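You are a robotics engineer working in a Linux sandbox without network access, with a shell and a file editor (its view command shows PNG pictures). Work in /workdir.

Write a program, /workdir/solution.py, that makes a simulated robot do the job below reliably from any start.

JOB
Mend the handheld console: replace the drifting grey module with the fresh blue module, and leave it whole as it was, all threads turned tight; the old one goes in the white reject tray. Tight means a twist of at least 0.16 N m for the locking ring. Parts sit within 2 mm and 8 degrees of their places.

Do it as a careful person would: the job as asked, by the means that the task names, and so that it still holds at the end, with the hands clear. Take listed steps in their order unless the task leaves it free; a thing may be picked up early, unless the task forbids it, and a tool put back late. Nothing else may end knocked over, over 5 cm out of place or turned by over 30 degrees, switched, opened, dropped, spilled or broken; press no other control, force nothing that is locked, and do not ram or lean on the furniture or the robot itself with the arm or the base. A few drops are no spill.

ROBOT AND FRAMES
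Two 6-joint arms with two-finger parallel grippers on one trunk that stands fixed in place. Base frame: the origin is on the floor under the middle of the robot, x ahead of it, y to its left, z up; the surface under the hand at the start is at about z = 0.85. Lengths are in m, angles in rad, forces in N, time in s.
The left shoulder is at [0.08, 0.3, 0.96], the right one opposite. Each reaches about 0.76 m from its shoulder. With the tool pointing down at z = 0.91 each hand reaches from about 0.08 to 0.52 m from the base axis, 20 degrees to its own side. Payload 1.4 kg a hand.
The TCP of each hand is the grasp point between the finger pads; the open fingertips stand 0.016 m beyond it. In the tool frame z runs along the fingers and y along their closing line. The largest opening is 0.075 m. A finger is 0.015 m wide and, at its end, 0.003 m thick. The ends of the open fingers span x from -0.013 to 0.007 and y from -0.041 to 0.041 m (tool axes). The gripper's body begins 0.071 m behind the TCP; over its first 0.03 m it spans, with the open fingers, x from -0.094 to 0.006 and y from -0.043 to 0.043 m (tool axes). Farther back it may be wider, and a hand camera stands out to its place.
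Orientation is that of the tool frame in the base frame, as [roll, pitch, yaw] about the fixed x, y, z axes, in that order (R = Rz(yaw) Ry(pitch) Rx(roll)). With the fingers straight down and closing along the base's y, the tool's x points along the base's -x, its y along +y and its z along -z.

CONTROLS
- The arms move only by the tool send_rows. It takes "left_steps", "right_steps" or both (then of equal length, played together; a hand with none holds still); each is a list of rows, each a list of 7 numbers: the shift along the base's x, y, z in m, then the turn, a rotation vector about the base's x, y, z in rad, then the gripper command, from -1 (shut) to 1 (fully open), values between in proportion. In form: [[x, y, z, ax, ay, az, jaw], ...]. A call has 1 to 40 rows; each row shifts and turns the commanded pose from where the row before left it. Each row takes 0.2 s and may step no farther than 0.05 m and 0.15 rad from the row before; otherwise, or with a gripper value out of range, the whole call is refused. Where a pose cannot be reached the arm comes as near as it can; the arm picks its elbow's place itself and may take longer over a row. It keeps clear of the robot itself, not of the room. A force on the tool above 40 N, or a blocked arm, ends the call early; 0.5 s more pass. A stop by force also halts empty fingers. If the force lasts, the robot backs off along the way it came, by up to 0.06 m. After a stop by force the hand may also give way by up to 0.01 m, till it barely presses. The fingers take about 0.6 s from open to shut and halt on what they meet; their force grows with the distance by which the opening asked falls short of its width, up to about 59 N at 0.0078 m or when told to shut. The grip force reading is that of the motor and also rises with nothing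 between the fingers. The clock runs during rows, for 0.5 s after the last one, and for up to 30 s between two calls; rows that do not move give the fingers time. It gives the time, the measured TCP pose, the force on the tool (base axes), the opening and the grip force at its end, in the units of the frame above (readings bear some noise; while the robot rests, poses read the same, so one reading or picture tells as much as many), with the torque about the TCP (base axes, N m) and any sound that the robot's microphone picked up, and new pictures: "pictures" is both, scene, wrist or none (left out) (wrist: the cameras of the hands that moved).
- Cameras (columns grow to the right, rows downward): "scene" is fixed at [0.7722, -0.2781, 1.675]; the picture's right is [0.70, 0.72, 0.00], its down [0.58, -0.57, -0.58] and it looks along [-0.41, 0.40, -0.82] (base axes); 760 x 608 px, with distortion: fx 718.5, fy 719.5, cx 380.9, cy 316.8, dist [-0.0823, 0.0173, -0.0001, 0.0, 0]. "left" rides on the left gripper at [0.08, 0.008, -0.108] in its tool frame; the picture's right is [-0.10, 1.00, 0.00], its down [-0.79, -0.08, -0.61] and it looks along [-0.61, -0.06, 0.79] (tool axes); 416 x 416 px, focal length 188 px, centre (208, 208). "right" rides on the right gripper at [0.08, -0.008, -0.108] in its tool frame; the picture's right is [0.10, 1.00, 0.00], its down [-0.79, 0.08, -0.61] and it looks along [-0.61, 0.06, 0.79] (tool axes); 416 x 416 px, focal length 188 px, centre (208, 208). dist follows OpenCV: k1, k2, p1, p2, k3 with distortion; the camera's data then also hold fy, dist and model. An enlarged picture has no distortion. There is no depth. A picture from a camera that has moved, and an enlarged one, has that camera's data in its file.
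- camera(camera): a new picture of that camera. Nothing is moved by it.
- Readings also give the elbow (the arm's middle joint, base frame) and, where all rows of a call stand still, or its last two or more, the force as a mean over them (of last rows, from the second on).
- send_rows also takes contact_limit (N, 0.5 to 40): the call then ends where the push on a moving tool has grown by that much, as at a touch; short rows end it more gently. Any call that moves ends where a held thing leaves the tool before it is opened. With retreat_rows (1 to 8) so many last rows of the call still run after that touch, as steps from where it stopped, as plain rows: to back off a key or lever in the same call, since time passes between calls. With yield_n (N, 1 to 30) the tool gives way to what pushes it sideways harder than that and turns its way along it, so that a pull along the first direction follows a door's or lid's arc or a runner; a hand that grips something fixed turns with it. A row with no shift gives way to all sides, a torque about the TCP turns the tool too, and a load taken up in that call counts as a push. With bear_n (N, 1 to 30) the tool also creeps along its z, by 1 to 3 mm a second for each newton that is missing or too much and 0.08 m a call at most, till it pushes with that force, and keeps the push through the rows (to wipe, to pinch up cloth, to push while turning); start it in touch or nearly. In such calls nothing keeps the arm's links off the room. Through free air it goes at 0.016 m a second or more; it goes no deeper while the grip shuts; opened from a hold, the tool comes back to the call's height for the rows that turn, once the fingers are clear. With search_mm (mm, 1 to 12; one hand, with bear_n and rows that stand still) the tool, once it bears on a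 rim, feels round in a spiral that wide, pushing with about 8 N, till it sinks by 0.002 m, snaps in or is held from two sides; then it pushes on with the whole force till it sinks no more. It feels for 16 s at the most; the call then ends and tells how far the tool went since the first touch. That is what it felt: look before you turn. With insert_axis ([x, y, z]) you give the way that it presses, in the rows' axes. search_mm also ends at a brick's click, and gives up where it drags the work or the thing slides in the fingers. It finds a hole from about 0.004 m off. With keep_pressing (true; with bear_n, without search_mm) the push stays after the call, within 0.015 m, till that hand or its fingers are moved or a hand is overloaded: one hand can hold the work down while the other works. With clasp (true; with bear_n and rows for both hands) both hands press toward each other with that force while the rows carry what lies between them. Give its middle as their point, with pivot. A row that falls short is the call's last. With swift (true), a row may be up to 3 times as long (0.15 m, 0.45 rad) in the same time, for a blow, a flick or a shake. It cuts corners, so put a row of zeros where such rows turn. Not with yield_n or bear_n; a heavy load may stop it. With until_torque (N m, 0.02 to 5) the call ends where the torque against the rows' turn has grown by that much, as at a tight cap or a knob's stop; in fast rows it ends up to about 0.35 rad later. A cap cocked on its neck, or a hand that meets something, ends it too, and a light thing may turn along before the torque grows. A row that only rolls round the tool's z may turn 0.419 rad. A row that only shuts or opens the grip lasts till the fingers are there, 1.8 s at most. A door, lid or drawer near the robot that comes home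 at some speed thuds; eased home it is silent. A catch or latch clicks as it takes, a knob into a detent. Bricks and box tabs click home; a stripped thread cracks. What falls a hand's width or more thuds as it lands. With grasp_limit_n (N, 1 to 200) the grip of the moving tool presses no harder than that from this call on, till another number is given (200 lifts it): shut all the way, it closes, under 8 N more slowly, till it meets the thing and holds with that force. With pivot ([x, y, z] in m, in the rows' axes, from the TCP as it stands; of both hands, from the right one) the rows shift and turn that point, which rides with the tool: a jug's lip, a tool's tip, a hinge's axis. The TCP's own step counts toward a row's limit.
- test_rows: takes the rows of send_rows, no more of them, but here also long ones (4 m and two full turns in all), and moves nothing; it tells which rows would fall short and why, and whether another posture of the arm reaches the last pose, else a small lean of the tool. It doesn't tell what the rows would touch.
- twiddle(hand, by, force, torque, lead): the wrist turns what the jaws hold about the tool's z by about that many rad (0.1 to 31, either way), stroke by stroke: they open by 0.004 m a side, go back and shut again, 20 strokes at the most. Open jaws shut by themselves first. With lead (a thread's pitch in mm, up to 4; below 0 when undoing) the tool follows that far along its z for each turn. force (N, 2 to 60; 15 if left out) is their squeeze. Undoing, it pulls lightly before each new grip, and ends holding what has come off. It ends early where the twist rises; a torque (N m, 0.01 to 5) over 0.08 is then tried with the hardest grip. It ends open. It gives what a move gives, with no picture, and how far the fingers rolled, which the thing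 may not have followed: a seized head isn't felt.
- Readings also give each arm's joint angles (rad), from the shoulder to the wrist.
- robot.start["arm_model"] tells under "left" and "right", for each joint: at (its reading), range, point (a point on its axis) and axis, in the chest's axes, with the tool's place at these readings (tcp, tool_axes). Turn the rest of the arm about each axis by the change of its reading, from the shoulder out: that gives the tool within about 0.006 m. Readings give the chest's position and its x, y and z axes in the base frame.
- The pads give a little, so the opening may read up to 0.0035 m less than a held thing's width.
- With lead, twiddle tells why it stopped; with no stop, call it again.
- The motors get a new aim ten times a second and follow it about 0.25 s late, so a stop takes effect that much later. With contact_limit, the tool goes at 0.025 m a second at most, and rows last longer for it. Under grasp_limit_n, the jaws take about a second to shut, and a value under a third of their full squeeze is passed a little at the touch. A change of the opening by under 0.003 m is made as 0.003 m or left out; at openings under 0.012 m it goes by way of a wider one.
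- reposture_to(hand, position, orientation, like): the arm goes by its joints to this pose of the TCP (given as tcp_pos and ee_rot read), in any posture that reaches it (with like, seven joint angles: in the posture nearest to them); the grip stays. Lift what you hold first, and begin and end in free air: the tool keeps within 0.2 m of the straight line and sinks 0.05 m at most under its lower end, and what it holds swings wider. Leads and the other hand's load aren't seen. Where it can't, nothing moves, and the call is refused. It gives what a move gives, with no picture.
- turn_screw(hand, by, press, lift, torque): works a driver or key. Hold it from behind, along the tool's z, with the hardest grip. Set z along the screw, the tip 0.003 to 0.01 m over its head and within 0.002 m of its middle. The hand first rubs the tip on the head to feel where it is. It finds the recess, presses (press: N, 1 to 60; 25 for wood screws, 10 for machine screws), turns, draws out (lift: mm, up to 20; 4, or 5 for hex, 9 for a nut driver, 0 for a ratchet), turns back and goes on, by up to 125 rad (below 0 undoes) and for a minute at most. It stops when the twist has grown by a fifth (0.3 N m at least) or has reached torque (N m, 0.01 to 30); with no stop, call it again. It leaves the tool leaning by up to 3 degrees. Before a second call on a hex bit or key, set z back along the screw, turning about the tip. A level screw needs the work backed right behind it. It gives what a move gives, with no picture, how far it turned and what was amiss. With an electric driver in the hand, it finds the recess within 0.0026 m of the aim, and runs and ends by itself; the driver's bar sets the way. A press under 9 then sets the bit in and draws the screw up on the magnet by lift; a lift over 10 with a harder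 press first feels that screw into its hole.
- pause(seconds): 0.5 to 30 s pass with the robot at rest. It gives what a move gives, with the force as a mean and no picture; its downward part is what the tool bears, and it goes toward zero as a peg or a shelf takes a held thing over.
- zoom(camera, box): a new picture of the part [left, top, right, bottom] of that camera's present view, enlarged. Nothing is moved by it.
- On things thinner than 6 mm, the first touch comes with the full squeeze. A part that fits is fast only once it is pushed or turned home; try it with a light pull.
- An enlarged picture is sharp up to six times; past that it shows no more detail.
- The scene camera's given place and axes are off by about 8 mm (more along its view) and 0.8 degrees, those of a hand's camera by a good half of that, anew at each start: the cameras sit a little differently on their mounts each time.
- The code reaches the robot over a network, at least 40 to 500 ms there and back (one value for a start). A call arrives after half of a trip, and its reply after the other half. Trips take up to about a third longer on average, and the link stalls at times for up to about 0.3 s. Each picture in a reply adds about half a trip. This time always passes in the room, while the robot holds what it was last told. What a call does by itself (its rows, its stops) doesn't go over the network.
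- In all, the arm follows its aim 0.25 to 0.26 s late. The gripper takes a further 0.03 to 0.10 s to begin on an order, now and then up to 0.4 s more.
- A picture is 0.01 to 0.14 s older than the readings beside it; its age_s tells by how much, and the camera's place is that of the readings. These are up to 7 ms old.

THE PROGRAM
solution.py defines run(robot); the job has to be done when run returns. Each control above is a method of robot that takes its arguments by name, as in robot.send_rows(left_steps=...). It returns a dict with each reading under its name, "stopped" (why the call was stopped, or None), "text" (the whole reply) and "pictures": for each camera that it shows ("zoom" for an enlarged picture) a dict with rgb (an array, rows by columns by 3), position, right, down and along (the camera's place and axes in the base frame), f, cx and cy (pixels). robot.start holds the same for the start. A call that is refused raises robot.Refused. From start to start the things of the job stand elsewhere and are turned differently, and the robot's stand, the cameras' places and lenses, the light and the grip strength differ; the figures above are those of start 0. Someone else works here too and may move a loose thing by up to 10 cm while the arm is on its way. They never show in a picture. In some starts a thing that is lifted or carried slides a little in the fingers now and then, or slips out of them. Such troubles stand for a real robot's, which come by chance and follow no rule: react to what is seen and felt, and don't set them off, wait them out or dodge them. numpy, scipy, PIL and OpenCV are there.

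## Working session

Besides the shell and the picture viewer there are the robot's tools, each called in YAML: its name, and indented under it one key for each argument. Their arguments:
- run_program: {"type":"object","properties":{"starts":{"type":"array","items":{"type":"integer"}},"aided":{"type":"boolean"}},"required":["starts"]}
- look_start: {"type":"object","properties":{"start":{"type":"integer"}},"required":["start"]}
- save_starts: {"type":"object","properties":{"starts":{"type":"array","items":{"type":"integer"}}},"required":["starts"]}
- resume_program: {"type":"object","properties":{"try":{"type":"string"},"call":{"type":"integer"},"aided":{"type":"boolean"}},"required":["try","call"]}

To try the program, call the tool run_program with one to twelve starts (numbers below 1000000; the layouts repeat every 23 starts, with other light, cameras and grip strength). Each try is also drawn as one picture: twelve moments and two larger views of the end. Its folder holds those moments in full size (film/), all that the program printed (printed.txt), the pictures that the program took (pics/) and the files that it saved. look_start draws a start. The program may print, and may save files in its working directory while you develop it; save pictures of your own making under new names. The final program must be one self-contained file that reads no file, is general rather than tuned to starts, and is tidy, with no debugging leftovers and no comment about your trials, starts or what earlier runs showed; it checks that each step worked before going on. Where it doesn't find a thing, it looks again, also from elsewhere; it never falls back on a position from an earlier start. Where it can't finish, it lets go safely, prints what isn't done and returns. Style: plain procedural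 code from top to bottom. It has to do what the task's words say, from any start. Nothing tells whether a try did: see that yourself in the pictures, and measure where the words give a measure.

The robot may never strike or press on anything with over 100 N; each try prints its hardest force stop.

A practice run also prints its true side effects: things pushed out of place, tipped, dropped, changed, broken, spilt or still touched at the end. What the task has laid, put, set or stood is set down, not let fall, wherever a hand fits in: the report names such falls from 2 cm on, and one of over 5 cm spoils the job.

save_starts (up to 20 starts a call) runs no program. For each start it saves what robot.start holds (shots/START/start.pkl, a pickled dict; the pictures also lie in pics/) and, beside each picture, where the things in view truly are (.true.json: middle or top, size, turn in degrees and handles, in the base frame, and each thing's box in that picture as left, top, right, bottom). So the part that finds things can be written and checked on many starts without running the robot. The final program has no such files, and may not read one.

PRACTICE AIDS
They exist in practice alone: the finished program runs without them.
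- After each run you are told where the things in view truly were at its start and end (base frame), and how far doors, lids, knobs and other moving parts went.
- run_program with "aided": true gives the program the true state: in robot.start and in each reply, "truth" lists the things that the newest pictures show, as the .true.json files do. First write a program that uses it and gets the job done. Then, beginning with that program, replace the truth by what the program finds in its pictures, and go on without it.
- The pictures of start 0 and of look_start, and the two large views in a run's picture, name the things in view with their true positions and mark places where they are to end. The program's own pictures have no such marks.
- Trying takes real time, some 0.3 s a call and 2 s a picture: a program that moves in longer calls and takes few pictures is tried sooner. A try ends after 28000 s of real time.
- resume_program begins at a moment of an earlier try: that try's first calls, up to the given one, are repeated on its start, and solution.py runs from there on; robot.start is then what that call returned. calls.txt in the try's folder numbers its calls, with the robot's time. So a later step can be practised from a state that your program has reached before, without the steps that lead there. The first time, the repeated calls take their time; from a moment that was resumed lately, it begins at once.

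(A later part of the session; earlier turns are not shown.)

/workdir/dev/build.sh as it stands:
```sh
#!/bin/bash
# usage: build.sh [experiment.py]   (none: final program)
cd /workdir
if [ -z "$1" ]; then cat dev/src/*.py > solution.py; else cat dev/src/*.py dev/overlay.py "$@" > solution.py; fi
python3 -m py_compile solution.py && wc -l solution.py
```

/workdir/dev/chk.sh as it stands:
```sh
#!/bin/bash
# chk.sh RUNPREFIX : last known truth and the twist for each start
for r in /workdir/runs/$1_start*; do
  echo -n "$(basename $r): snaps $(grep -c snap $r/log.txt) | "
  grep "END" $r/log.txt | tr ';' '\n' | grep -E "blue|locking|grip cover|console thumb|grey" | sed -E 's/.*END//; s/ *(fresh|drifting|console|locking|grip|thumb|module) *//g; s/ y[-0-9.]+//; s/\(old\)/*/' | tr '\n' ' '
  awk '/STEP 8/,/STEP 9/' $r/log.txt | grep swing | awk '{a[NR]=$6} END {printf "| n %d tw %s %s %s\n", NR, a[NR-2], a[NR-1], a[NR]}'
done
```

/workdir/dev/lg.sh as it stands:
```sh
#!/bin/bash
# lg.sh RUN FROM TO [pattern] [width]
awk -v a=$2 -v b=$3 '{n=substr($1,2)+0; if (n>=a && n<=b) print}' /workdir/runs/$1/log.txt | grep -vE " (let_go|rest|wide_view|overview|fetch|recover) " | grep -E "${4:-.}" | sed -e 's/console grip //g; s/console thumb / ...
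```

run_program:
  starts: [66,142]
  aided: true

```text
start 66: the program ran to its end; ended at 695 s after 362 calls; force stops 0; side effects: none; picture: runs/078_start66/film.png
truly, at the start (base frame, m): fresh blue module middle [0.522, 0.098, 0.861], turned -120.0 degrees; console grip cover middle [0.42, 0.111, 0.874], turned -90.0 degrees; console thumb cap middle [0.432, 0.111, 0.887], turned -90.0 degrees; white reject tray top [0.41, -0.185, 0.854], turned -90.0 degrees; spares tray middle [0.41, 0.225, 0.853], turned -90.0 degrees; white reject tray middle [0.41, -0.185, 0.853], turned -90.0 degrees; board brush middle [0.595, -0.2, 0.867], turned -10.0 degrees; rubber stamp middle [0.615, 0.335, 0.889], turned -90.0 degrees; sponge middle [0.6, 0.17, 0.866]; repair ticket middle [0.587, 0.45, 0.85], turned -90.0 degrees; handheld console middle [0.42, 0.02, 0.873], turned -90.0 degrees; flux-stained main board middle [0.613, -0.05, 0.854], turned -90.0 degrees; scrap tray middle [0.72, 0.25, 0.867], turned -90.0 degrees; new joystick module middle [0.696, 0.16, 0.863], turned -90.0 degrees; new joystick module middle [0.696, 0.122, 0.863], turned -90.0 degrees; board tray middle [0.655, -0.05, 0.856], turned -90.0 degrees
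truly, at the end (base frame, m): fresh blue module middle [0.431, 0.106, 0.875], turned -90.0 degrees; console grip cover middle [0.419, 0.107, 0.874], turned -90.0 degrees; console thumb cap middle [0.431, 0.107, 0.887], turned -80.0 degrees; drifting grey module middle [0.411, -0.185, 0.865], turned -90.0 degrees; white reject tray top [0.41, -0.185, 0.854], turned -90.0 degrees; spares tray middle [0.41, 0.225, 0.853], turned -90.0 degrees; white reject tray middle [0.41, -0.185, 0.853], turned -90.0 degrees; rubber stamp middle [0.615, 0.335, 0.889], turned -90.0 degrees; board brush middle [0.595, -0.2, 0.867], turned -10.0 degrees; repair ticket middle [0.587, 0.45, 0.85], turned -90.0 degrees; sponge middle [0.6, 0.17, 0.866]; handheld console middle [0.419, 0.015, 0.873], turned -90.0 degrees; ink pad middle [0.7, 0.445, 0.858], turned -90.0 degrees; flux-stained main board middle [0.613, -0.05, 0.854], turned -90.0 degrees; worn joystick module middle [0.723, 0.272, 0.863], turned -90.0 degrees; scrap tray middle [0.72, 0.25, 0.867], turned -90.0 degrees
clock 694 calls 362 cpu 34 ['stopped in row 9 (left hand): the arm was blocked; the commanded pose is now the measured one@175']

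start 142: the program ran to its end; ended at 768 s after 397 calls; force stops 1, the hardest at 40 N; side effects: none; picture: runs/078_start142/film.png
truly, at the start (base frame, m): fresh blue module middle [0.559, 0.213, 0.861], turned 93.0 degrees; console grip cover middle [0.47, 0.211, 0.874], turned -90.0 degrees; console thumb cap middle [0.482, 0.211, 0.887], turned -90.0 degrees; white reject tray top [0.46, -0.085, 0.854], turned -90.0 degrees; spares tray middle [0.46, 0.325, 0.853], turned -90.0 degrees; handheld console middle [0.47, 0.12, 0.873], turned -90.0 degrees; white reject tray middle [0.46, -0.085, 0.853], turned -90.0 degrees; sponge middle [0.65, 0.27, 0.866]; rubber stamp middle [0.665, 0.435, 0.889], turned -90.0 degrees; board brush middle [0.645, -0.1, 0.867], turned -10.0 degrees; repair ticket middle [0.637, 0.55, 0.85], turned -90.0 degrees; new joystick module middle [0.746, 0.26, 0.863], turned -90.0 degrees; new joystick module middle [0.746, 0.222, 0.863], turned -90.0 degrees; flux-stained main board middle [0.663, 0.05, 0.854], turned -90.0 degrees; new joystick module middle [0.746, 0.184, 0.863], turned -90.0 degrees; scrap tray middle [0.77, 0.35, 0.867], turned -90.0 degrees
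truly, at the end (base frame, m): fresh blue module middle [0.474, 0.213, 0.875], turned -88.0 degrees; console grip cover middle [0.462, 0.214, 0.874], turned -88.0 degrees; console thumb cap middle [0.474, 0.214, 0.887], turned -95.0 degrees; drifting grey module middle [0.46, -0.084, 0.865], turned -90.0 degrees; white reject tray top [0.46, -0.085, 0.854], turned -90.0 degrees; spares tray middle [0.46, 0.325, 0.853], turned -90.0 degrees; handheld console middle [0.466, 0.123, 0.873], turned -88.0 degrees; white reject tray middle [0.46, -0.085, 0.853], turned -90.0 degrees; sponge middle [0.65, 0.27, 0.866]; rubber stamp middle [0.665, 0.435, 0.889], turned -90.0 degrees; board brush middle [0.645, -0.1, 0.867], turned -10.0 degrees; repair ticket middle [0.637, 0.55, 0.85], turned -90.0 degrees; new joystick module middle [0.746, 0.26, 0.863], turned -90.0 degrees; new joystick module middle [0.746, 0.222, 0.863], turned -90.0 degrees; flux-stained main board middle [0.663, 0.05, 0.854], turned -90.0 degrees; tweezers middle [0.691, -0.568, 0.853], turned -90.0 degrees
truly, parts that move: tweezers leg turns from 0 (shut) to 4 (open) degrees: -0 at the start, -0 to -0 on the way, -0 at the end
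clock 768 calls 397 cpu 38 ['stopped in row 9 (left hand): the arm was blocked; the commanded pose is now the measured one@198', 'stopped in row 10 (right hand): the force on the tool passed its limit at 40 N (the readings are from after the stop); the commanded pose is now the measured one@229']
```

```bash
cd /workdir; dev/chk.sh 078; for s in 66 142; do dev/lg.sh 078_start$s 190 999 "TROUBLE|>>|STEP|slide_in|push_home" 150; done; sed -n 215,232p runs/078_start142/forces.txt | head -0; awk '$1>=222 && $1<=232' runs/078_start142/forces.txt
```

```text
078_start142: snaps 3 | blue[474, 213, 875] t0* cover [462, 214, 874] t0* cap [474, 214, 887] t0* ring [474, 214, 872] t0* grey[460, -84, 865] t0* | n 72 tw 0.34 0.28 0.60
078_start66: snaps 3 | blue[431, 106, 875] t0* cover [419, 107, 874] t0* cap [431, 107, 887] t0* ring [431, 107, 872] t0* grey[411, -185, 865] t0* | n 73 tw 0.32 0.28 0.58
[190 403] slide_in h 2.0 rel (-1.9 0.0 2.0 | -0.1 0.2 -0.2)
[191 406] >> None heard: snap
[192 409] push_home True h 0.5
[194 412] ==== STEP 7 put on the locking ring | blue module [433, 110, 903] y-90.0 t1(old); cover [420, 427, 860] y-90.0 t0(old); cap [439, 317, 859] 
[206 439] slide_in h 2.0 rel (-0.7 1.3 2.0 | 0.4 -0.1 -0.2)
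[208 442] ==== STEP 8 tighten the locking ring | blue module [430, 106, 875] y-90.0 t0(old); cover [420, 427, 860] y-90.0 t0(old); cap [439, 317, 859]
[313 599] ==== STEP 9 put on the grip cover | blue module [430, 106, 875] y-89.0 t0(old); cover [420, 427, 860] y-90.0 t0(old); cap [439, 317, 859] y-
[326 624] >> None heard: snap
[328 630] >> stopped in row 9 (left hand): the arm was blocked; the commanded pose is now the measured one stopped in row 9 (left hand): the arm was b
[330 633] ==== STEP 10 put on the thumb cap | blue module [430, 105, 875] y-90.0 t0(old); cover [417, 109, 906] y-89.0 t1(old); cap [439, 317, 859] y-
[350 670] >> None heard: snap
[351 673] push_home True h 0.5
[353 676] ==== STEP 11 see that the grey module is still in the reject tray | blue module [431, 106, 875] y-90.0 t0(old); cover [419, 107, 874] y-90.0
[198 415] >> stopped in row 9 (left hand): the arm was blocked; the commanded pose is now the measured one stopped in row 9 (left hand): the arm was b
[198 415] !! TROUBLE in step: stopped in row 9 (left hand): the arm was blocked; the commanded pose is now the measured one | blue module [486, 209, 9
[213 450] slide_in h 1.4 rel (-2.0 1.1 1.4 | 0.3 0.5 -0.3)
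[214 453] >> None heard: snap
[215 456] push_home True h 0.6
[217 459] ==== STEP 7 put on the locking ring | blue module [483, 210, 903] y-90.0 t1(old); cover [472, 527, 860] y-90.0 t0(old); cap [490, 419, 859] 
[229 481] >> stopped in row 10 (right hand): the force on the tool passed its limit at 40 N (the readings are from after the stop); the commanded pose
[229 481] !! TROUBLE in slide_in : stopped in row 10 (right hand): the force on the tool passed its limit at 40 N (the readings are from after the sto
[244 517] slide_in h 1.5 rel (-2.3 -0.2 1.5 | -0.0 0.7 -0.2)
[246 520] ==== STEP 8 tighten the locking ring | blue module [474, 214, 875] y-87.0 t0(old); cover [472, 527, 860] y-90.0 t0(old); cap [490, 419, 859]
[348 672] ==== STEP 9 put on the grip cover | blue module [474, 214, 875] y-87.0 t0(old); cover [472, 527, 860] y-90.0 t0(old); cap [490, 419, 859] y-
[361 698] >> None heard: snap
[364 706] >> stopped in row 9 (left hand): the arm was blocked; the commanded pose is now the measured one stopped in row 9 (left hand): the arm was b
[366 709] ==== STEP 10 put on the thumb cap | blue module [474, 213, 875] y-88.0 t0(old); cover [460, 215, 906] y-87.0 t0(old); cap [490, 419, 859] y-
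[385 744] >> None heard: snap
[386 747] push_home True h 0.3
[388 750] ==== STEP 11 see that the grey module is still in the reject tray | blue module [474, 213, 875] y-88.0 t0(old); cover [462, 214, 874] y-88.0
222 468.6 l 2 l F[-0.7, 0.6, 0.5] T[-0.01, 0.02, 0.05] w43.9 g55 r F[-2.0, -1.9, 14.9] T[-0.02, 0.12, 0.02] w0.0 g42
223 469.9 l 3 l F[-1.9, -1.8, -1.3] T[0.04, -0.1, 0.0] w43.9 g55 r F[-2.5, -0.6, 14.9] T[-0.04, 0.2, 0.01] w0.0 g42
225 475.1 l 20 l F[0.2, 0.3, -1.9] T[-0.01, -0.04, -0.04] w43.9 g55 r F[-1.1, -0.6, 15.0] T[0.01, 0.16, -0.01] w0.0 g42
228 478.0 l 6 l F[4.1, -1.0, 0.7] T[0.0, 0.06, -0.01] w43.9 g55 r F[-1.5, -1.2, 14.9] T[-0.01, 0.1, 0.02] w0.0 g42
229 480.7 l 28 l F[1.5, -1.1, 0.2] T[0.04, 0.05, -0.04] w43.9 g55 r F[-3.3, -2.2, 0.1] T[0.12, -0.02, 0.01] w0.0 g0
230 481.8 l 2 l F[1.1, 0.8, -1.0] T[0.03, 0.04, 0.0] w43.9 g55 r F[-0.6, 0.6, 1.3] T[0.07, -0.01, -0.02] w0.0 g0
231 483.6 l 5 l F[1.4, -0.2, -0.5] T[0.01, 0.02, 0.05] w43.9 g55 r F[0.0, -0.5, 1.0] T[0.14, 0.02, -0.02] w0.0 g0
232 484.9 r 2 l F[-1.2, 1.1, 0.0] T[-0.01, 0.01, 0.01] w43.9 g55 r F[0.5, 1.2, 1.6] T[0.01, 0.01, 0.01] w15.0 g0
```

```bash
cd /workdir; cat dev/src/10_geom.py dev/src/20_solids.py dev/src/25_parts.py dev/src/30_fit.py
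```

```text
"""Replace the drifting joystick module of a handheld console.

Both arms are first calibrated on the console through their hand cameras, by fitting the outlines of simple solids
to enlarged pictures. The right hand then holds the console down while the left takes off thumb cap, grip cover,
locking ring and grey module. The grey module goes into the reject tray, and the left hand fits the blue one and puts
the other parts back. A step that goes wrong raises Trouble, and is tried again after a new look.
"""
from itertools import product

import cv2
import numpy as np
from scipy.ndimage import map_coordinates
from scipy.optimize import least_squares
from scipy.spatial import ConvexHull
from scipy.spatial.transform import Rotation

MM = 0.001
DEG = np.pi / 180
UP = np.array([0.0, 0.0, 1.0])
inv = np.linalg.inv
norm = np.linalg.norm


# ---------------------------------------------------------------- poses (4 x 4 matrices)

def rotmat(vector):
    return cv2.Rodrigues(np.array(vector, float))[0]


def rotvec(matrix):
    return Rotation.from_matrix(matrix[:3, :3]).as_rotvec()


def euler(way, tilt, spin=0):
    """The turn that spins a thing about its own z and then tilts that axis toward a way, all in degrees."""
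    return Rotation.from_euler("ZYZ", [way, tilt, spin], degrees=True).as_matrix()


def frame(place=(0, 0, 0), turn=(0, 0, 0)):
    pose = np.eye(4)
    pose[:3, :3] = turn if np.ndim(turn) == 2 else rotmat(turn)
    pose[:3, 3] = place
    return pose


def apply(pose, points):
    return np.asarray(points) @ pose[:3, :3].T + pose[:3, 3]


def nudge(pose, step):
    """The pose shifted by step[:3] and turned about its own origin by step[3:], in outer axes."""
    return frame(pose[:3, 3] + step[:3], rotmat(step[3:]) @ pose[:3, :3])


def gap(pose, goal):
    """The step that nudges pose onto goal."""
    return np.r_[goal[:3, 3] - pose[:3, 3], rotvec(goal[:3, :3] @ pose[:3, :3].T)]


def shifted(pose, shift):
    return frame(pose[:3, 3] + shift, pose[:3, :3])


def above(pose, height):
    return shifted(pose, UP * height)


def wrap(angle):
    return (angle + np.pi) % (2 * np.pi) - np.pi


def yaw_of(pose):
    return np.arctan2(pose[1, 0] - pose[0, 1], pose[0, 0] + pose[1, 1])


def tilt_of(pose):
    return np.arccos(np.clip(pose[2, 2], -1, 1))


def upright(pose, z=None):
    return frame([pose[0, 3], pose[1, 3], pose[2, 3] if z is None else z], UP * yaw_of(pose))


# ---------------------------------------------------------------- shapes: convex solids, in mm

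def rect(x0, x1, y0, y1):
    return [(x0, y0), (x1, y0), (x1, y1), (x0, y1)]


def circle(radius, x=0.0, y=0.0, count=36):
    angles = np.arange(count) * 2 * np.pi / count
    return np.c_[x + radius * np.cos(angles), y + radius * np.sin(angles)]


def grip_outline(x, half, y0, y1, radius):
    """The outline of the console's grip: square on the screen's side, rounded on the other."""
    angles = np.linspace(0, np.pi / 2, 6)
    arc = np.c_[half - radius + radius * np.cos(angles), y1 - radius + radius * np.sin(angles)]
    return np.vstack([[(-half, y0), (half, y0)], arc, arc[::-1] * [-1, 1]]) + [x, 0]


def hull(colour, points):
    points = np.asarray(points, float) * MM
    planes = np.unique(ConvexHull(points).equations.round(7), axis=0)
    return {"colour": colour, "points": points, "planes": planes}


def solid(colour, *levels):
    """The hull of outlines, each followed by the heights at which it lies."""
    return hull(colour, [(x, y, z) for outline, *heights in levels for z in heights for x, y in outline])


def placed(pose, shape, colour=None):
    result = []
    for piece in shape:
        normals = piece["planes"][:, :3] @ pose[:3, :3].T
        result.append({"colour": colour or piece["colour"], "points": apply(pose, piece["points"]),
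                       "planes": np.c_[normals, piece["planes"][:, 3] - normals @ pose[:3, 3]]})
    return result


# Each part has its origin at the middle of its underside, on the axis of the stick. Its axes are those of the
# console: x away from the player, y toward the grip with the drifting stick, z up.

def module_shape(plastic):
    plate = [(-10.35, -12.85), (4.45, -12.85), (10.35, -6.95), (10.35, 10.85), (-10.35, 10.85)]
    return [solid(plastic, (plate, 0, 3.15)),
            solid("grey", (rect(-6.5, 6.5, -6.5, 6.5), 3.15, 13.9)),
            solid(plastic, (rect(-4.5, 4.5, 6.5, 9.2), 3.85, 11.15), (rect(-2.2, 2.2, 6.5, 9.2), 13.4)),
            solid(plastic, (rect(6.5, 9.2, -4.5, 4.5), 3.85, 11.15), (rect(6.5, 9.2, -2.2, 2.2), 13.4)),
            solid("metal", (rect(-4, 4, -11.45, -6.5), 3.15, 5.15)),
            solid("metal", (rect(-3.25, 3.25, -11.25, -6.5), 5.15, 8.4)),
            solid("grey", (circle(1.73, count=16), 13.9, 21), (circle(1.05, count=16), 21.7)),
            solid("dark", (circle(4.6, count=24), 13.9, 13.95))]


HUES = ("orange", "gold", "green", "blue", "white")
CAP, COVER, RING, OLD, NEW = "thumb cap", "grip cover", "locking ring", "grey module", "blue module"
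SHAPES = {
    CAP: [solid("dark", (circle(9.1), 12.1, 18), (circle(10), 13.8, 16.9)), solid("dark", (circle(4.45), 0, 12.1))],
    COVER: [solid("orange", (grip_outline(-12, 50, -26.66, 27, 17.6), 0, 19.3),
                  (grip_outline(-12, 49, -25.66, 26, 16.6), 20.3)),
            solid("dark", (rect(-49.6, -26.4, -3.6, 3.6), 20.3, 21.9)),
            solid("dark", (rect(-41.6, -34.4, -11.6, 11.6), 20.3, 21.9)),
            solid("white", (rect(13.8, 32.1, -21.1, 13.1), 20.3, 20.35)),
            solid("mask", (circle(8.5, count=12), 20.3, 20.35))],
    RING: [solid("gold", (circle(22.35), 0, 13.4), (circle(21.55), 15.7)), solid("dark", (circle(6.45), 15.7, 15.75))],
    OLD: module_shape("pale"),
    NEW: module_shape("blue"),
}
SEATS = {name: frame([0, 0, 14.3 * MM if name == CAP else 0]) for name in SHAPES}
POCKET = [(-10.75, -13.25), (4.7, -13.25), (10.75, -7.2), (10.75, 11.25), (-10.75, 11.25)]
SCREEN = [solid("metal", (rect(-62, 38, -155, -27), -14, 3))]
SOCKET = SCREEN + [solid("green", (grip_outline(-12.2, 44.75, -21.7, 21.7, 11.5), -0.05, 0)),
                   solid("metal", (circle(19.15), 0, 4.85)),
                   solid("mask", (POCKET, 4.85, 4.9)),
                   solid("metal", (rect(32.35, 36, -24, 7), 0, 3.6)),
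                   solid("metal", (rect(-60, -56.45, -24, 7), 0, 3.6)),
                   solid("metal", (rect(-42, -26, 21.55, 25), 0, 3.6))]
LEFT_GRIP = (SCREEN + SHAPES[COVER][:-1] + placed(SEATS[CAP], SHAPES[CAP])
             + [solid("dark", (circle(7.4), 20.3, 20.35))])
RIGHT_STICK = frame([0, -182 * MM, 0])
RIGHT_GRIP = placed(inv(RIGHT_STICK), SCREEN) + [
    solid("orange", (grip_outline(-12, 50, -26.8, 27, 17.6) * [1, -1], -1.2, 18.5),
          (grip_outline(-12, 48.2, -25, 25.2, 15.8) * [1, -1], 20.3)),
    solid("dark", (circle(9.85), 27.6, 30.9)),
    solid("dark", (circle(6.8, count=24), 20.3), (circle(4.4, count=24), 27.6)),
    *(solid("dark", (circle(4.5, x + row, y, 16), 20.3, 21.9))
      for x, y in ((-46, 13), (-43, 0), (-38, -13)) for row in (0, 14))]
BODY = [solid("metal", (rect(-62, 38, -209, 27), -14, 0))] + placed(RIGHT_STICK, RIGHT_GRIP)
HAND = np.array([(80, 0, -108), *((x, y, -71) for x in (-94, 6) for y in (-43, 43))]) * MM   # camera and housing
FINGERTIP = np.array([(x, thickness, z) for x0, x1, thickness, z in ((-8, 4, 3, 16), (-17, 5, 5, 5), (-25, 5, 7, -6))
                      for x in np.linspace(x0, x1, 3)]) * MM
FINGER = [hull("mask", [(x, y, z) for x0, x1, thickness, z in levels for x in (x0, x1) for y in (-0.5, thickness)])
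          for levels in ([(-9, 5, 4, 17), (-26, 6, 8, -6)], [(-26, 6, 8, -6), (-34, 9, 21, -40)])]


# ---------------------------------------------------------------- fitting shapes to pictures

def hollows(image, focal):
    """By how much each pixel lies below its surroundings on every side."""
    image, half = cv2.GaussianBlur(image, (0, 0), focal / 150), int(focal / 12)
    bars = [cv2.line(np.zeros((2 * half + 1,) * 2, np.uint8), (half - x, half - y), (half + x, half + y), 1)
            for x, y in np.round(circle(half, count=16)[:8]).astype(int).tolist()]
    return np.min([cv2.morphologyEx(image, cv2.MORPH_CLOSE, bar) for bar in bars], axis=0) - image


def colour_map(picture, colour):
    """How much each pixel looks like the colour: about 1 for yes and 0 for no."""
    if colour not in picture:
        red, green, blue = np.moveaxis(picture["smooth"], 2, 0)
        total = red + green + blue + 40
        if colour == "orange":
            value = (red - blue) / total * 3.2 - 0.25
        elif colour == "gold":
            value = (np.minimum(red, 1.3 * green) - blue) / total * 3.0 - 0.2
        elif colour == "green":
            value = (green - np.maximum(red, 0.8 * blue)) / total * 5.0
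        elif colour == "blue":
            value = (blue - np.maximum(red, 0.8 * green)) / total * 4.0
        elif colour == "white":
            value = np.minimum(blue, red) / 170
        elif colour == "rubber":
            value = np.clip(np.minimum(2 - (np.maximum(green, blue) - red) / total * 20, 4 - total / 130), 0, 1)
        elif colour == "spot":
            value = np.maximum(1.8 * hollows(np.log(red + 10), picture["f"]),
                               0.7 * hollows(-np.log(red + 10), picture["f"]))
        else:
            value = np.zeros_like(red)
        picture[colour] = np.clip(value, -0.1, 1.2)
    return picture[colour]


def project(picture, points):
    local = apply(inv(picture["pose"]), points)
    return local[..., :2] / np.maximum(local[..., 2:], 0.01) * picture["f"] + picture["centre"]


def rays(picture, pixels):
    """Directions through pixels, scaled to unit depth."""
    flat = (np.asarray(pixels) - picture["centre"]) / picture["f"]
    return np.concatenate([flat, np.ones_like(flat[..., :1])], -1) @ picture["pose"][:3, :3].T


def on_level(picture, pixel, z):
    ray = rays(picture, pixel)
    return picture["pose"][:3, 3] + ray * (z - picture["pose"][2, 3]) / min(ray[2], -1e-3)


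def first_hit(picture, pixels, scene):
    """For each pixel, the number of the nearest solid (-1 for none) and its depth."""
    origin, directions = picture["pose"][:3, 3], rays(picture, pixels)
    which, depth = np.full(len(pixels), -1), np.full(len(pixels), np.inf)
    for number, piece in enumerate(scene):
        rate = directions @ piece["planes"][:, :3].T + 1e-12
        meets = -(piece["planes"][:, :3] @ origin + piece["planes"][:, 3]) / rate
        enter, leave = np.where(rate < 0, meets, 0).max(1), np.where(rate > 0, meets, np.inf).min(1)
        hit = (enter < leave) & (enter > 0) & (enter < depth)
        which[hit], depth[hit] = number, enter[hit]
    return which, depth


def outline_samples(picture, piece):
    """Evenly spaced places on a solid's outline: the two corners, the share between them, pixel and normal."""
    corners = project(picture, piece["points"])
    first = cv2.convexHull(corners.astype(np.float32), returnPoints=False)[:, 0]
    second = np.roll(first, -1)
    sides = corners[second] - corners[first]
    lengths = norm(sides, axis=1) + 1e-9
    ends = np.r_[0, np.cumsum(lengths)]
    at = np.arange(2.0, ends[-1], max(4.0, ends[-1] / 400))
    side = np.searchsorted(ends, at, "right") - 1
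    share = (at - ends[side]) / lengths[side]
    pixels = corners[first[side]] + sides[side] * share[:, None]
    normals = sides[side][:, ::-1] * [1, -1] / lengths[side, None]
    depth = np.maximum(apply(inv(picture["pose"]), piece["points"])[:, 2], 0.01)
    near, far = depth[first[side]], depth[second[side]]
    share = share * near / (share * near + (1 - share) * far)
    inside = ((pixels > 3) & (pixels < np.array(picture["smooth"].shape[1::-1]) - 3)).all(1)
    inside &= np.minimum(near, far) > 0.01
    return first[side][inside], second[side][inside], share[inside], pixels[inside], normals[inside]


def sample(image, pixels):
    return map_coordinates(image, [pixels[..., 1] - 0.5, pixels[..., 0] - 0.5], order=1, mode="nearest")


def nearest_edge(picture, pixels, normals, inner, outer, width):
    """Along each normal, the offset and the strength of the best step from colour inner to colour outer."""
    offsets = np.arange(-np.ceil(width) - 3, np.ceil(width) + 3.1, 0.5)
    along = normals[:, ::-1] * [-1, 1]
    grid = (pixels[:, None, None] + offsets[:, None, None] * normals[:, None, None]
            + np.array([-1.5, 0, 1.5])[:, None] * along[:, None, None])
    rgb = np.stack([sample(picture["smooth"][..., c], grid).mean(2) for c in range(3)], -1)
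    if inner in HUES or outer in HUES:
        profile = sample(colour_map(picture, inner) - colour_map(picture, outer), grid).mean(2)
        step = profile[:, 3:-7] - profile[:, 7:-3]
    else:
        step = norm(rgb[:, 3:-7] - rgb[:, 7:-3], axis=2) / (rgb[:, 5:-5].mean(2) + 40)
    peak = (step[:, 1:-1] >= step[:, :-2]) & (step[:, 1:-1] > step[:, 2:])
    worth = peak * np.clip(step[:, 1:-1], 0, 0.4) * np.exp(-0.7 * (offsets[6:-6] / width) ** 2)
    rows, best = np.arange(len(pixels)), worth.argmax(1)
    window = rgb[rows[:, None], best[:, None] + np.arange(1, 12)]
    change = window[:, 0] - window[:, -1]
    share = np.einsum("nkc,nc->nk", window - window[:, -1:], change) / ((change ** 2).sum(1)[:, None] + 1e-6)
    offset = offsets[best + 6] + np.clip(0.5 * np.clip(share, 0, 1).sum(1) - 2.75, -1.5, 1.5)
    strength = np.where(worth.max(1) > 0, step[rows, best + 1], 0)
    if (inner, outer) == ("dark", "plain"):   # even a faint edge counts, but only with black rubber inside it
        strength *= 2 * sample(colour_map(picture, "rubber"), pixels + (offset[:, None] - 3) * normals)
    return offset, strength


def visible_outlines(picture, pose, shape, others):
    """The outlines of the shape's solids that the camera sees, grouped by the colours on their two sides. Each
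    row of a group holds: solid, two corners, the share between them, pixel (2) and normal (2)."""
    scene = placed(pose, shape) + list(others)
    colours = np.array([piece["colour"] for piece in scene] + ["plain"])
    groups = []
    for number, piece in enumerate(scene[:len(shape)]):
        if piece["colour"] == "mask":
            continue
        first, second, share, pixels, normals = outline_samples(picture, piece)
        points = piece["points"][first] * (1 - share[:, None]) + piece["points"][second] * share[:, None]
        depth = apply(inv(picture["pose"]), points)[:, 2]
        front, _ = first_hit(picture, pixels - normals, scene)
        behind, behind_depth = first_hit(picture, pixels + 1.5 * normals, scene)
        seen = (front == number) & (behind_depth > depth - 0.5 * MM - 4 * depth / picture["f"])
        rows = np.c_[np.full(len(first), number), first, second, share, pixels, normals]
        for outer in sorted(set(colours[behind[seen]]) - {piece["colour"], "mask"}):
            if piece["colour"] != "metal" or outer in HUES:
                groups.append((piece["colour"], outer, rows[seen & (colours[behind] == outer)]))
    return groups


def find_edges(picture, pose, shape, others, width):
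    """The rows of the visible outlines, with the pixel of the edge found and how far it can be trusted."""
    found = [np.zeros((0, 9))]
    for inner, outer, rows in visible_outlines(picture, pose, shape, others):
        offset, strength = nearest_edge(picture, rows[:, 4:6], rows[:, 6:8], inner, outer, width)
        rows[:, 4:6] += offset[:, None] * rows[:, 6:8]
        found.append(np.c_[rows, np.clip((strength - 0.04) / 0.1, 0, 1)])
    return np.vstack(found)


def edge_points(shape, edges):
    start = np.cumsum([0] + [len(piece["points"]) for piece in shape])[edges[:, 0].astype(int)]
    points = np.vstack([piece["points"] for piece in shape])
    return (points[start + edges[:, 1].astype(int)] * (1 - edges[:, 3:4])
            + points[start + edges[:, 2].astype(int)] * edges[:, 3:4])


def fit(picture, shape, guess, spread, others, span=3 * MM):
    """Refine a pose, known to within spread (three shifts, three turns), until the shape's outlines lie on edges
    up to span away in the picture. Gives the pose and the share of the outline that matches."""
    pose, stiffness = guess, np.diag(1 / np.asarray(spread, float) ** 2)
    scale = picture["f"] / norm(guess[:3, 3] - picture["pose"][:3, 3])
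    for stage in (1, 0.7, 0.45, 0.25, 0.12, 0, 0):
        width = max(stage * span * scale, 2.0)
        edges = find_edges(picture, pose, shape, others, width)
        if len(edges) < 12:
            return guess, 0.0
        pixels, normals, trust = edges[:, 4:6], edges[:, 6:8], edges[:, 8]
        for strictness in (0.7, 0.5, 0.35):
            points = apply(pose, edge_points(shape, edges))
            local = apply(inv(picture["pose"]), points)
            miss = ((pixels - project(picture, points)) * normals).sum(1)
            slope = np.c_[normals, -(local[:, :2] * normals).sum(1) / local[:, 2]] * picture["f"] / local[:, 2:]
            slope = slope @ picture["pose"][:3, :3].T
            slope = np.c_[slope, np.cross(points - pose[:3, 3], slope)]
            soft = max(strictness * width, 1.0)
            weighted = slope.T * (trust / (1 + (miss / soft) ** 2) ** 2 / (2 * soft) ** 2)
            step = np.linalg.solve(weighted @ slope + stiffness, weighted @ miss + stiffness @ gap(pose, guess))
            pose = nudge(pose, step)
    return pose, np.sum((trust > 0.3) & (np.abs(miss) < 1.5)) / max(len(edges), 40)


def edge_map(picture, inner, outer, octant):
    """How much each pixel looks like an edge from colour inner to colour outer that faces the given way."""
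    key = (inner, outer, octant) if inner in HUES or outer in HUES else ("any", octant % 8)
    if key not in picture:
        x, y = np.cos(octant * np.pi / 8), np.sin(octant * np.pi / 8)
        image = picture["smooth"] if key[0] == "any" else colour_map(picture, outer) - colour_map(picture, inner)
        slope_x, slope_y = (cv2.Sobel(image, cv2.CV_32F, i, 1 - i) / 4 for i in (1, 0))
        across, along = x * slope_x + y * slope_y, x * slope_y - y * slope_x
        if key[0] == "any":
            step = (norm(across, axis=2) - norm(along, axis=2)) / (image.mean(2) + 40)
        else:
            step = across - np.abs(along)
        value = step / (np.abs(step) + 0.15) * (step > 0.02)
        picture[key] = cv2.GaussianBlur(value.astype(np.float32), (0, 0), 0.7)
    return picture[key]


def slide(picture, pose, shape, others, span):
    """Shift a pose across the picture, by up to span, to where its outlines match best. Gives score and pose."""
    origin = project(picture, pose[:3, 3])
    pad = int(span * picture["f"] / norm(pose[:3, 3] - picture["pose"][:3, 3])) + 1
    height, width = picture["smooth"].shape[:2]
    total, count = np.zeros((2 * pad + 1, 2 * pad + 1), np.float32), 8
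    for inner, outer, rows in visible_outlines(picture, pose, shape, others):
        octants = np.round(np.arctan2(rows[:, 7], rows[:, 6]) * 8 / np.pi).astype(int) % 16
        for (x, y), octant in zip(rows[:, 4:6].astype(int), octants):
            left, right, top, low = max(x - pad, 0), min(x + pad + 1, width), max(y - pad, 0), min(y + pad + 1, height)
            total[top - y + pad:low - y + pad, left - x + pad:right - x + pad] += edge_map(
                picture, inner, outer, octant)[top:low, left:right]
        count += len(rows)
    row, column = np.unravel_index(total.argmax(), total.shape)
    place = on_level(picture, origin + [column - pad, row - pad], pose[2, 3])
    return total.max() / count, frame(place, pose[:3, :3])


def recognise(picture, shape, guesses, spread, others=(), span=15 * MM):
    """The best fit of a shape from several rough poses. Gives the pose and the share of outline that matches."""
    size = np.ptp(np.vstack([piece["points"] for piece in shape if piece["colour"] != "mask"]), axis=0).max()
    ratio = min(1.0, 64 * norm(guesses[0][:3, 3] - picture["pose"][:3, 3]) / (min(size, 0.06) * picture["f"]))
    small = {"smooth": cv2.resize(picture["smooth"], None, fx=ratio, fy=ratio, interpolation=cv2.INTER_AREA),
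             "pose": picture["pose"], "f": picture["f"] * ratio, "centre": picture["centre"] * ratio}
    ranked = sorted((slide(small, guess, shape, others, span) for guess in guesses), key=lambda x: -x[0])
    fits = []
    for _, pose in ranked[:4 + len(ranked) // 60]:
        pose = slide(small, pose, shape, others, size / 8)[1]
        fits.append(fit(picture, shape, pose, spread, others, min(size / 12, 5 * MM)))
    return max(fits, key=lambda x: x[1])
```

```bash
cd /workdir; dev/build.sh; awk 'length>120' solution.py | wc -l; python3 - <<'E'
import ast,re,collections
s=open('/workdir/solution.py').read(); t=ast.parse(s)
names=collections.Counter(n.id for n in ast.walk(t) if isinstance(n,ast.Name) and isinstance(n.ctx,ast.Load))
for n in t.body:
    if isinstance(n,(ast.FunctionDef,ast.ClassDef)) and not names[n.name]: print('unused',n.name)
    if isinstance(n,ast.Assign):
        for x in ast.walk(n.targets[0]):
            if isinstance(x,ast.Name) and not names[x.id]: print('unused',x.id)
    if isinstance(n,(ast.Import,ast.ImportFrom)):
        for a in n.names:
            if not names[(a.asname or a.name).split('.')[0]]: print('unused import',a.name)
for f in ast.walk(t):
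    if isinstance(f,ast.FunctionDef):
        ld={n.id for n in ast.walk(f) if isinstance(n,ast.Name) and isinstance(n.ctx,ast.Load)}
        st={n.id for n in ast.walk(f) if isinstance(n,ast.Name) and isinstance(n.ctx,ast.Store)}|{a.arg for a in f.args.args}
        u=st-ld-{'_'}
        if u: print(f.name,u)
E
grep -nE "truth|open\(|pickle|start [0-9]|trial" solution.py
```

```text
1686 solution.py
0
unused run
```

```bash
cd /workdir; cp solution.py dev/final_079.py; cp -r dev/src dev/src_079; dev/build.sh dev/full.py
```

```text
1841 solution.py
```

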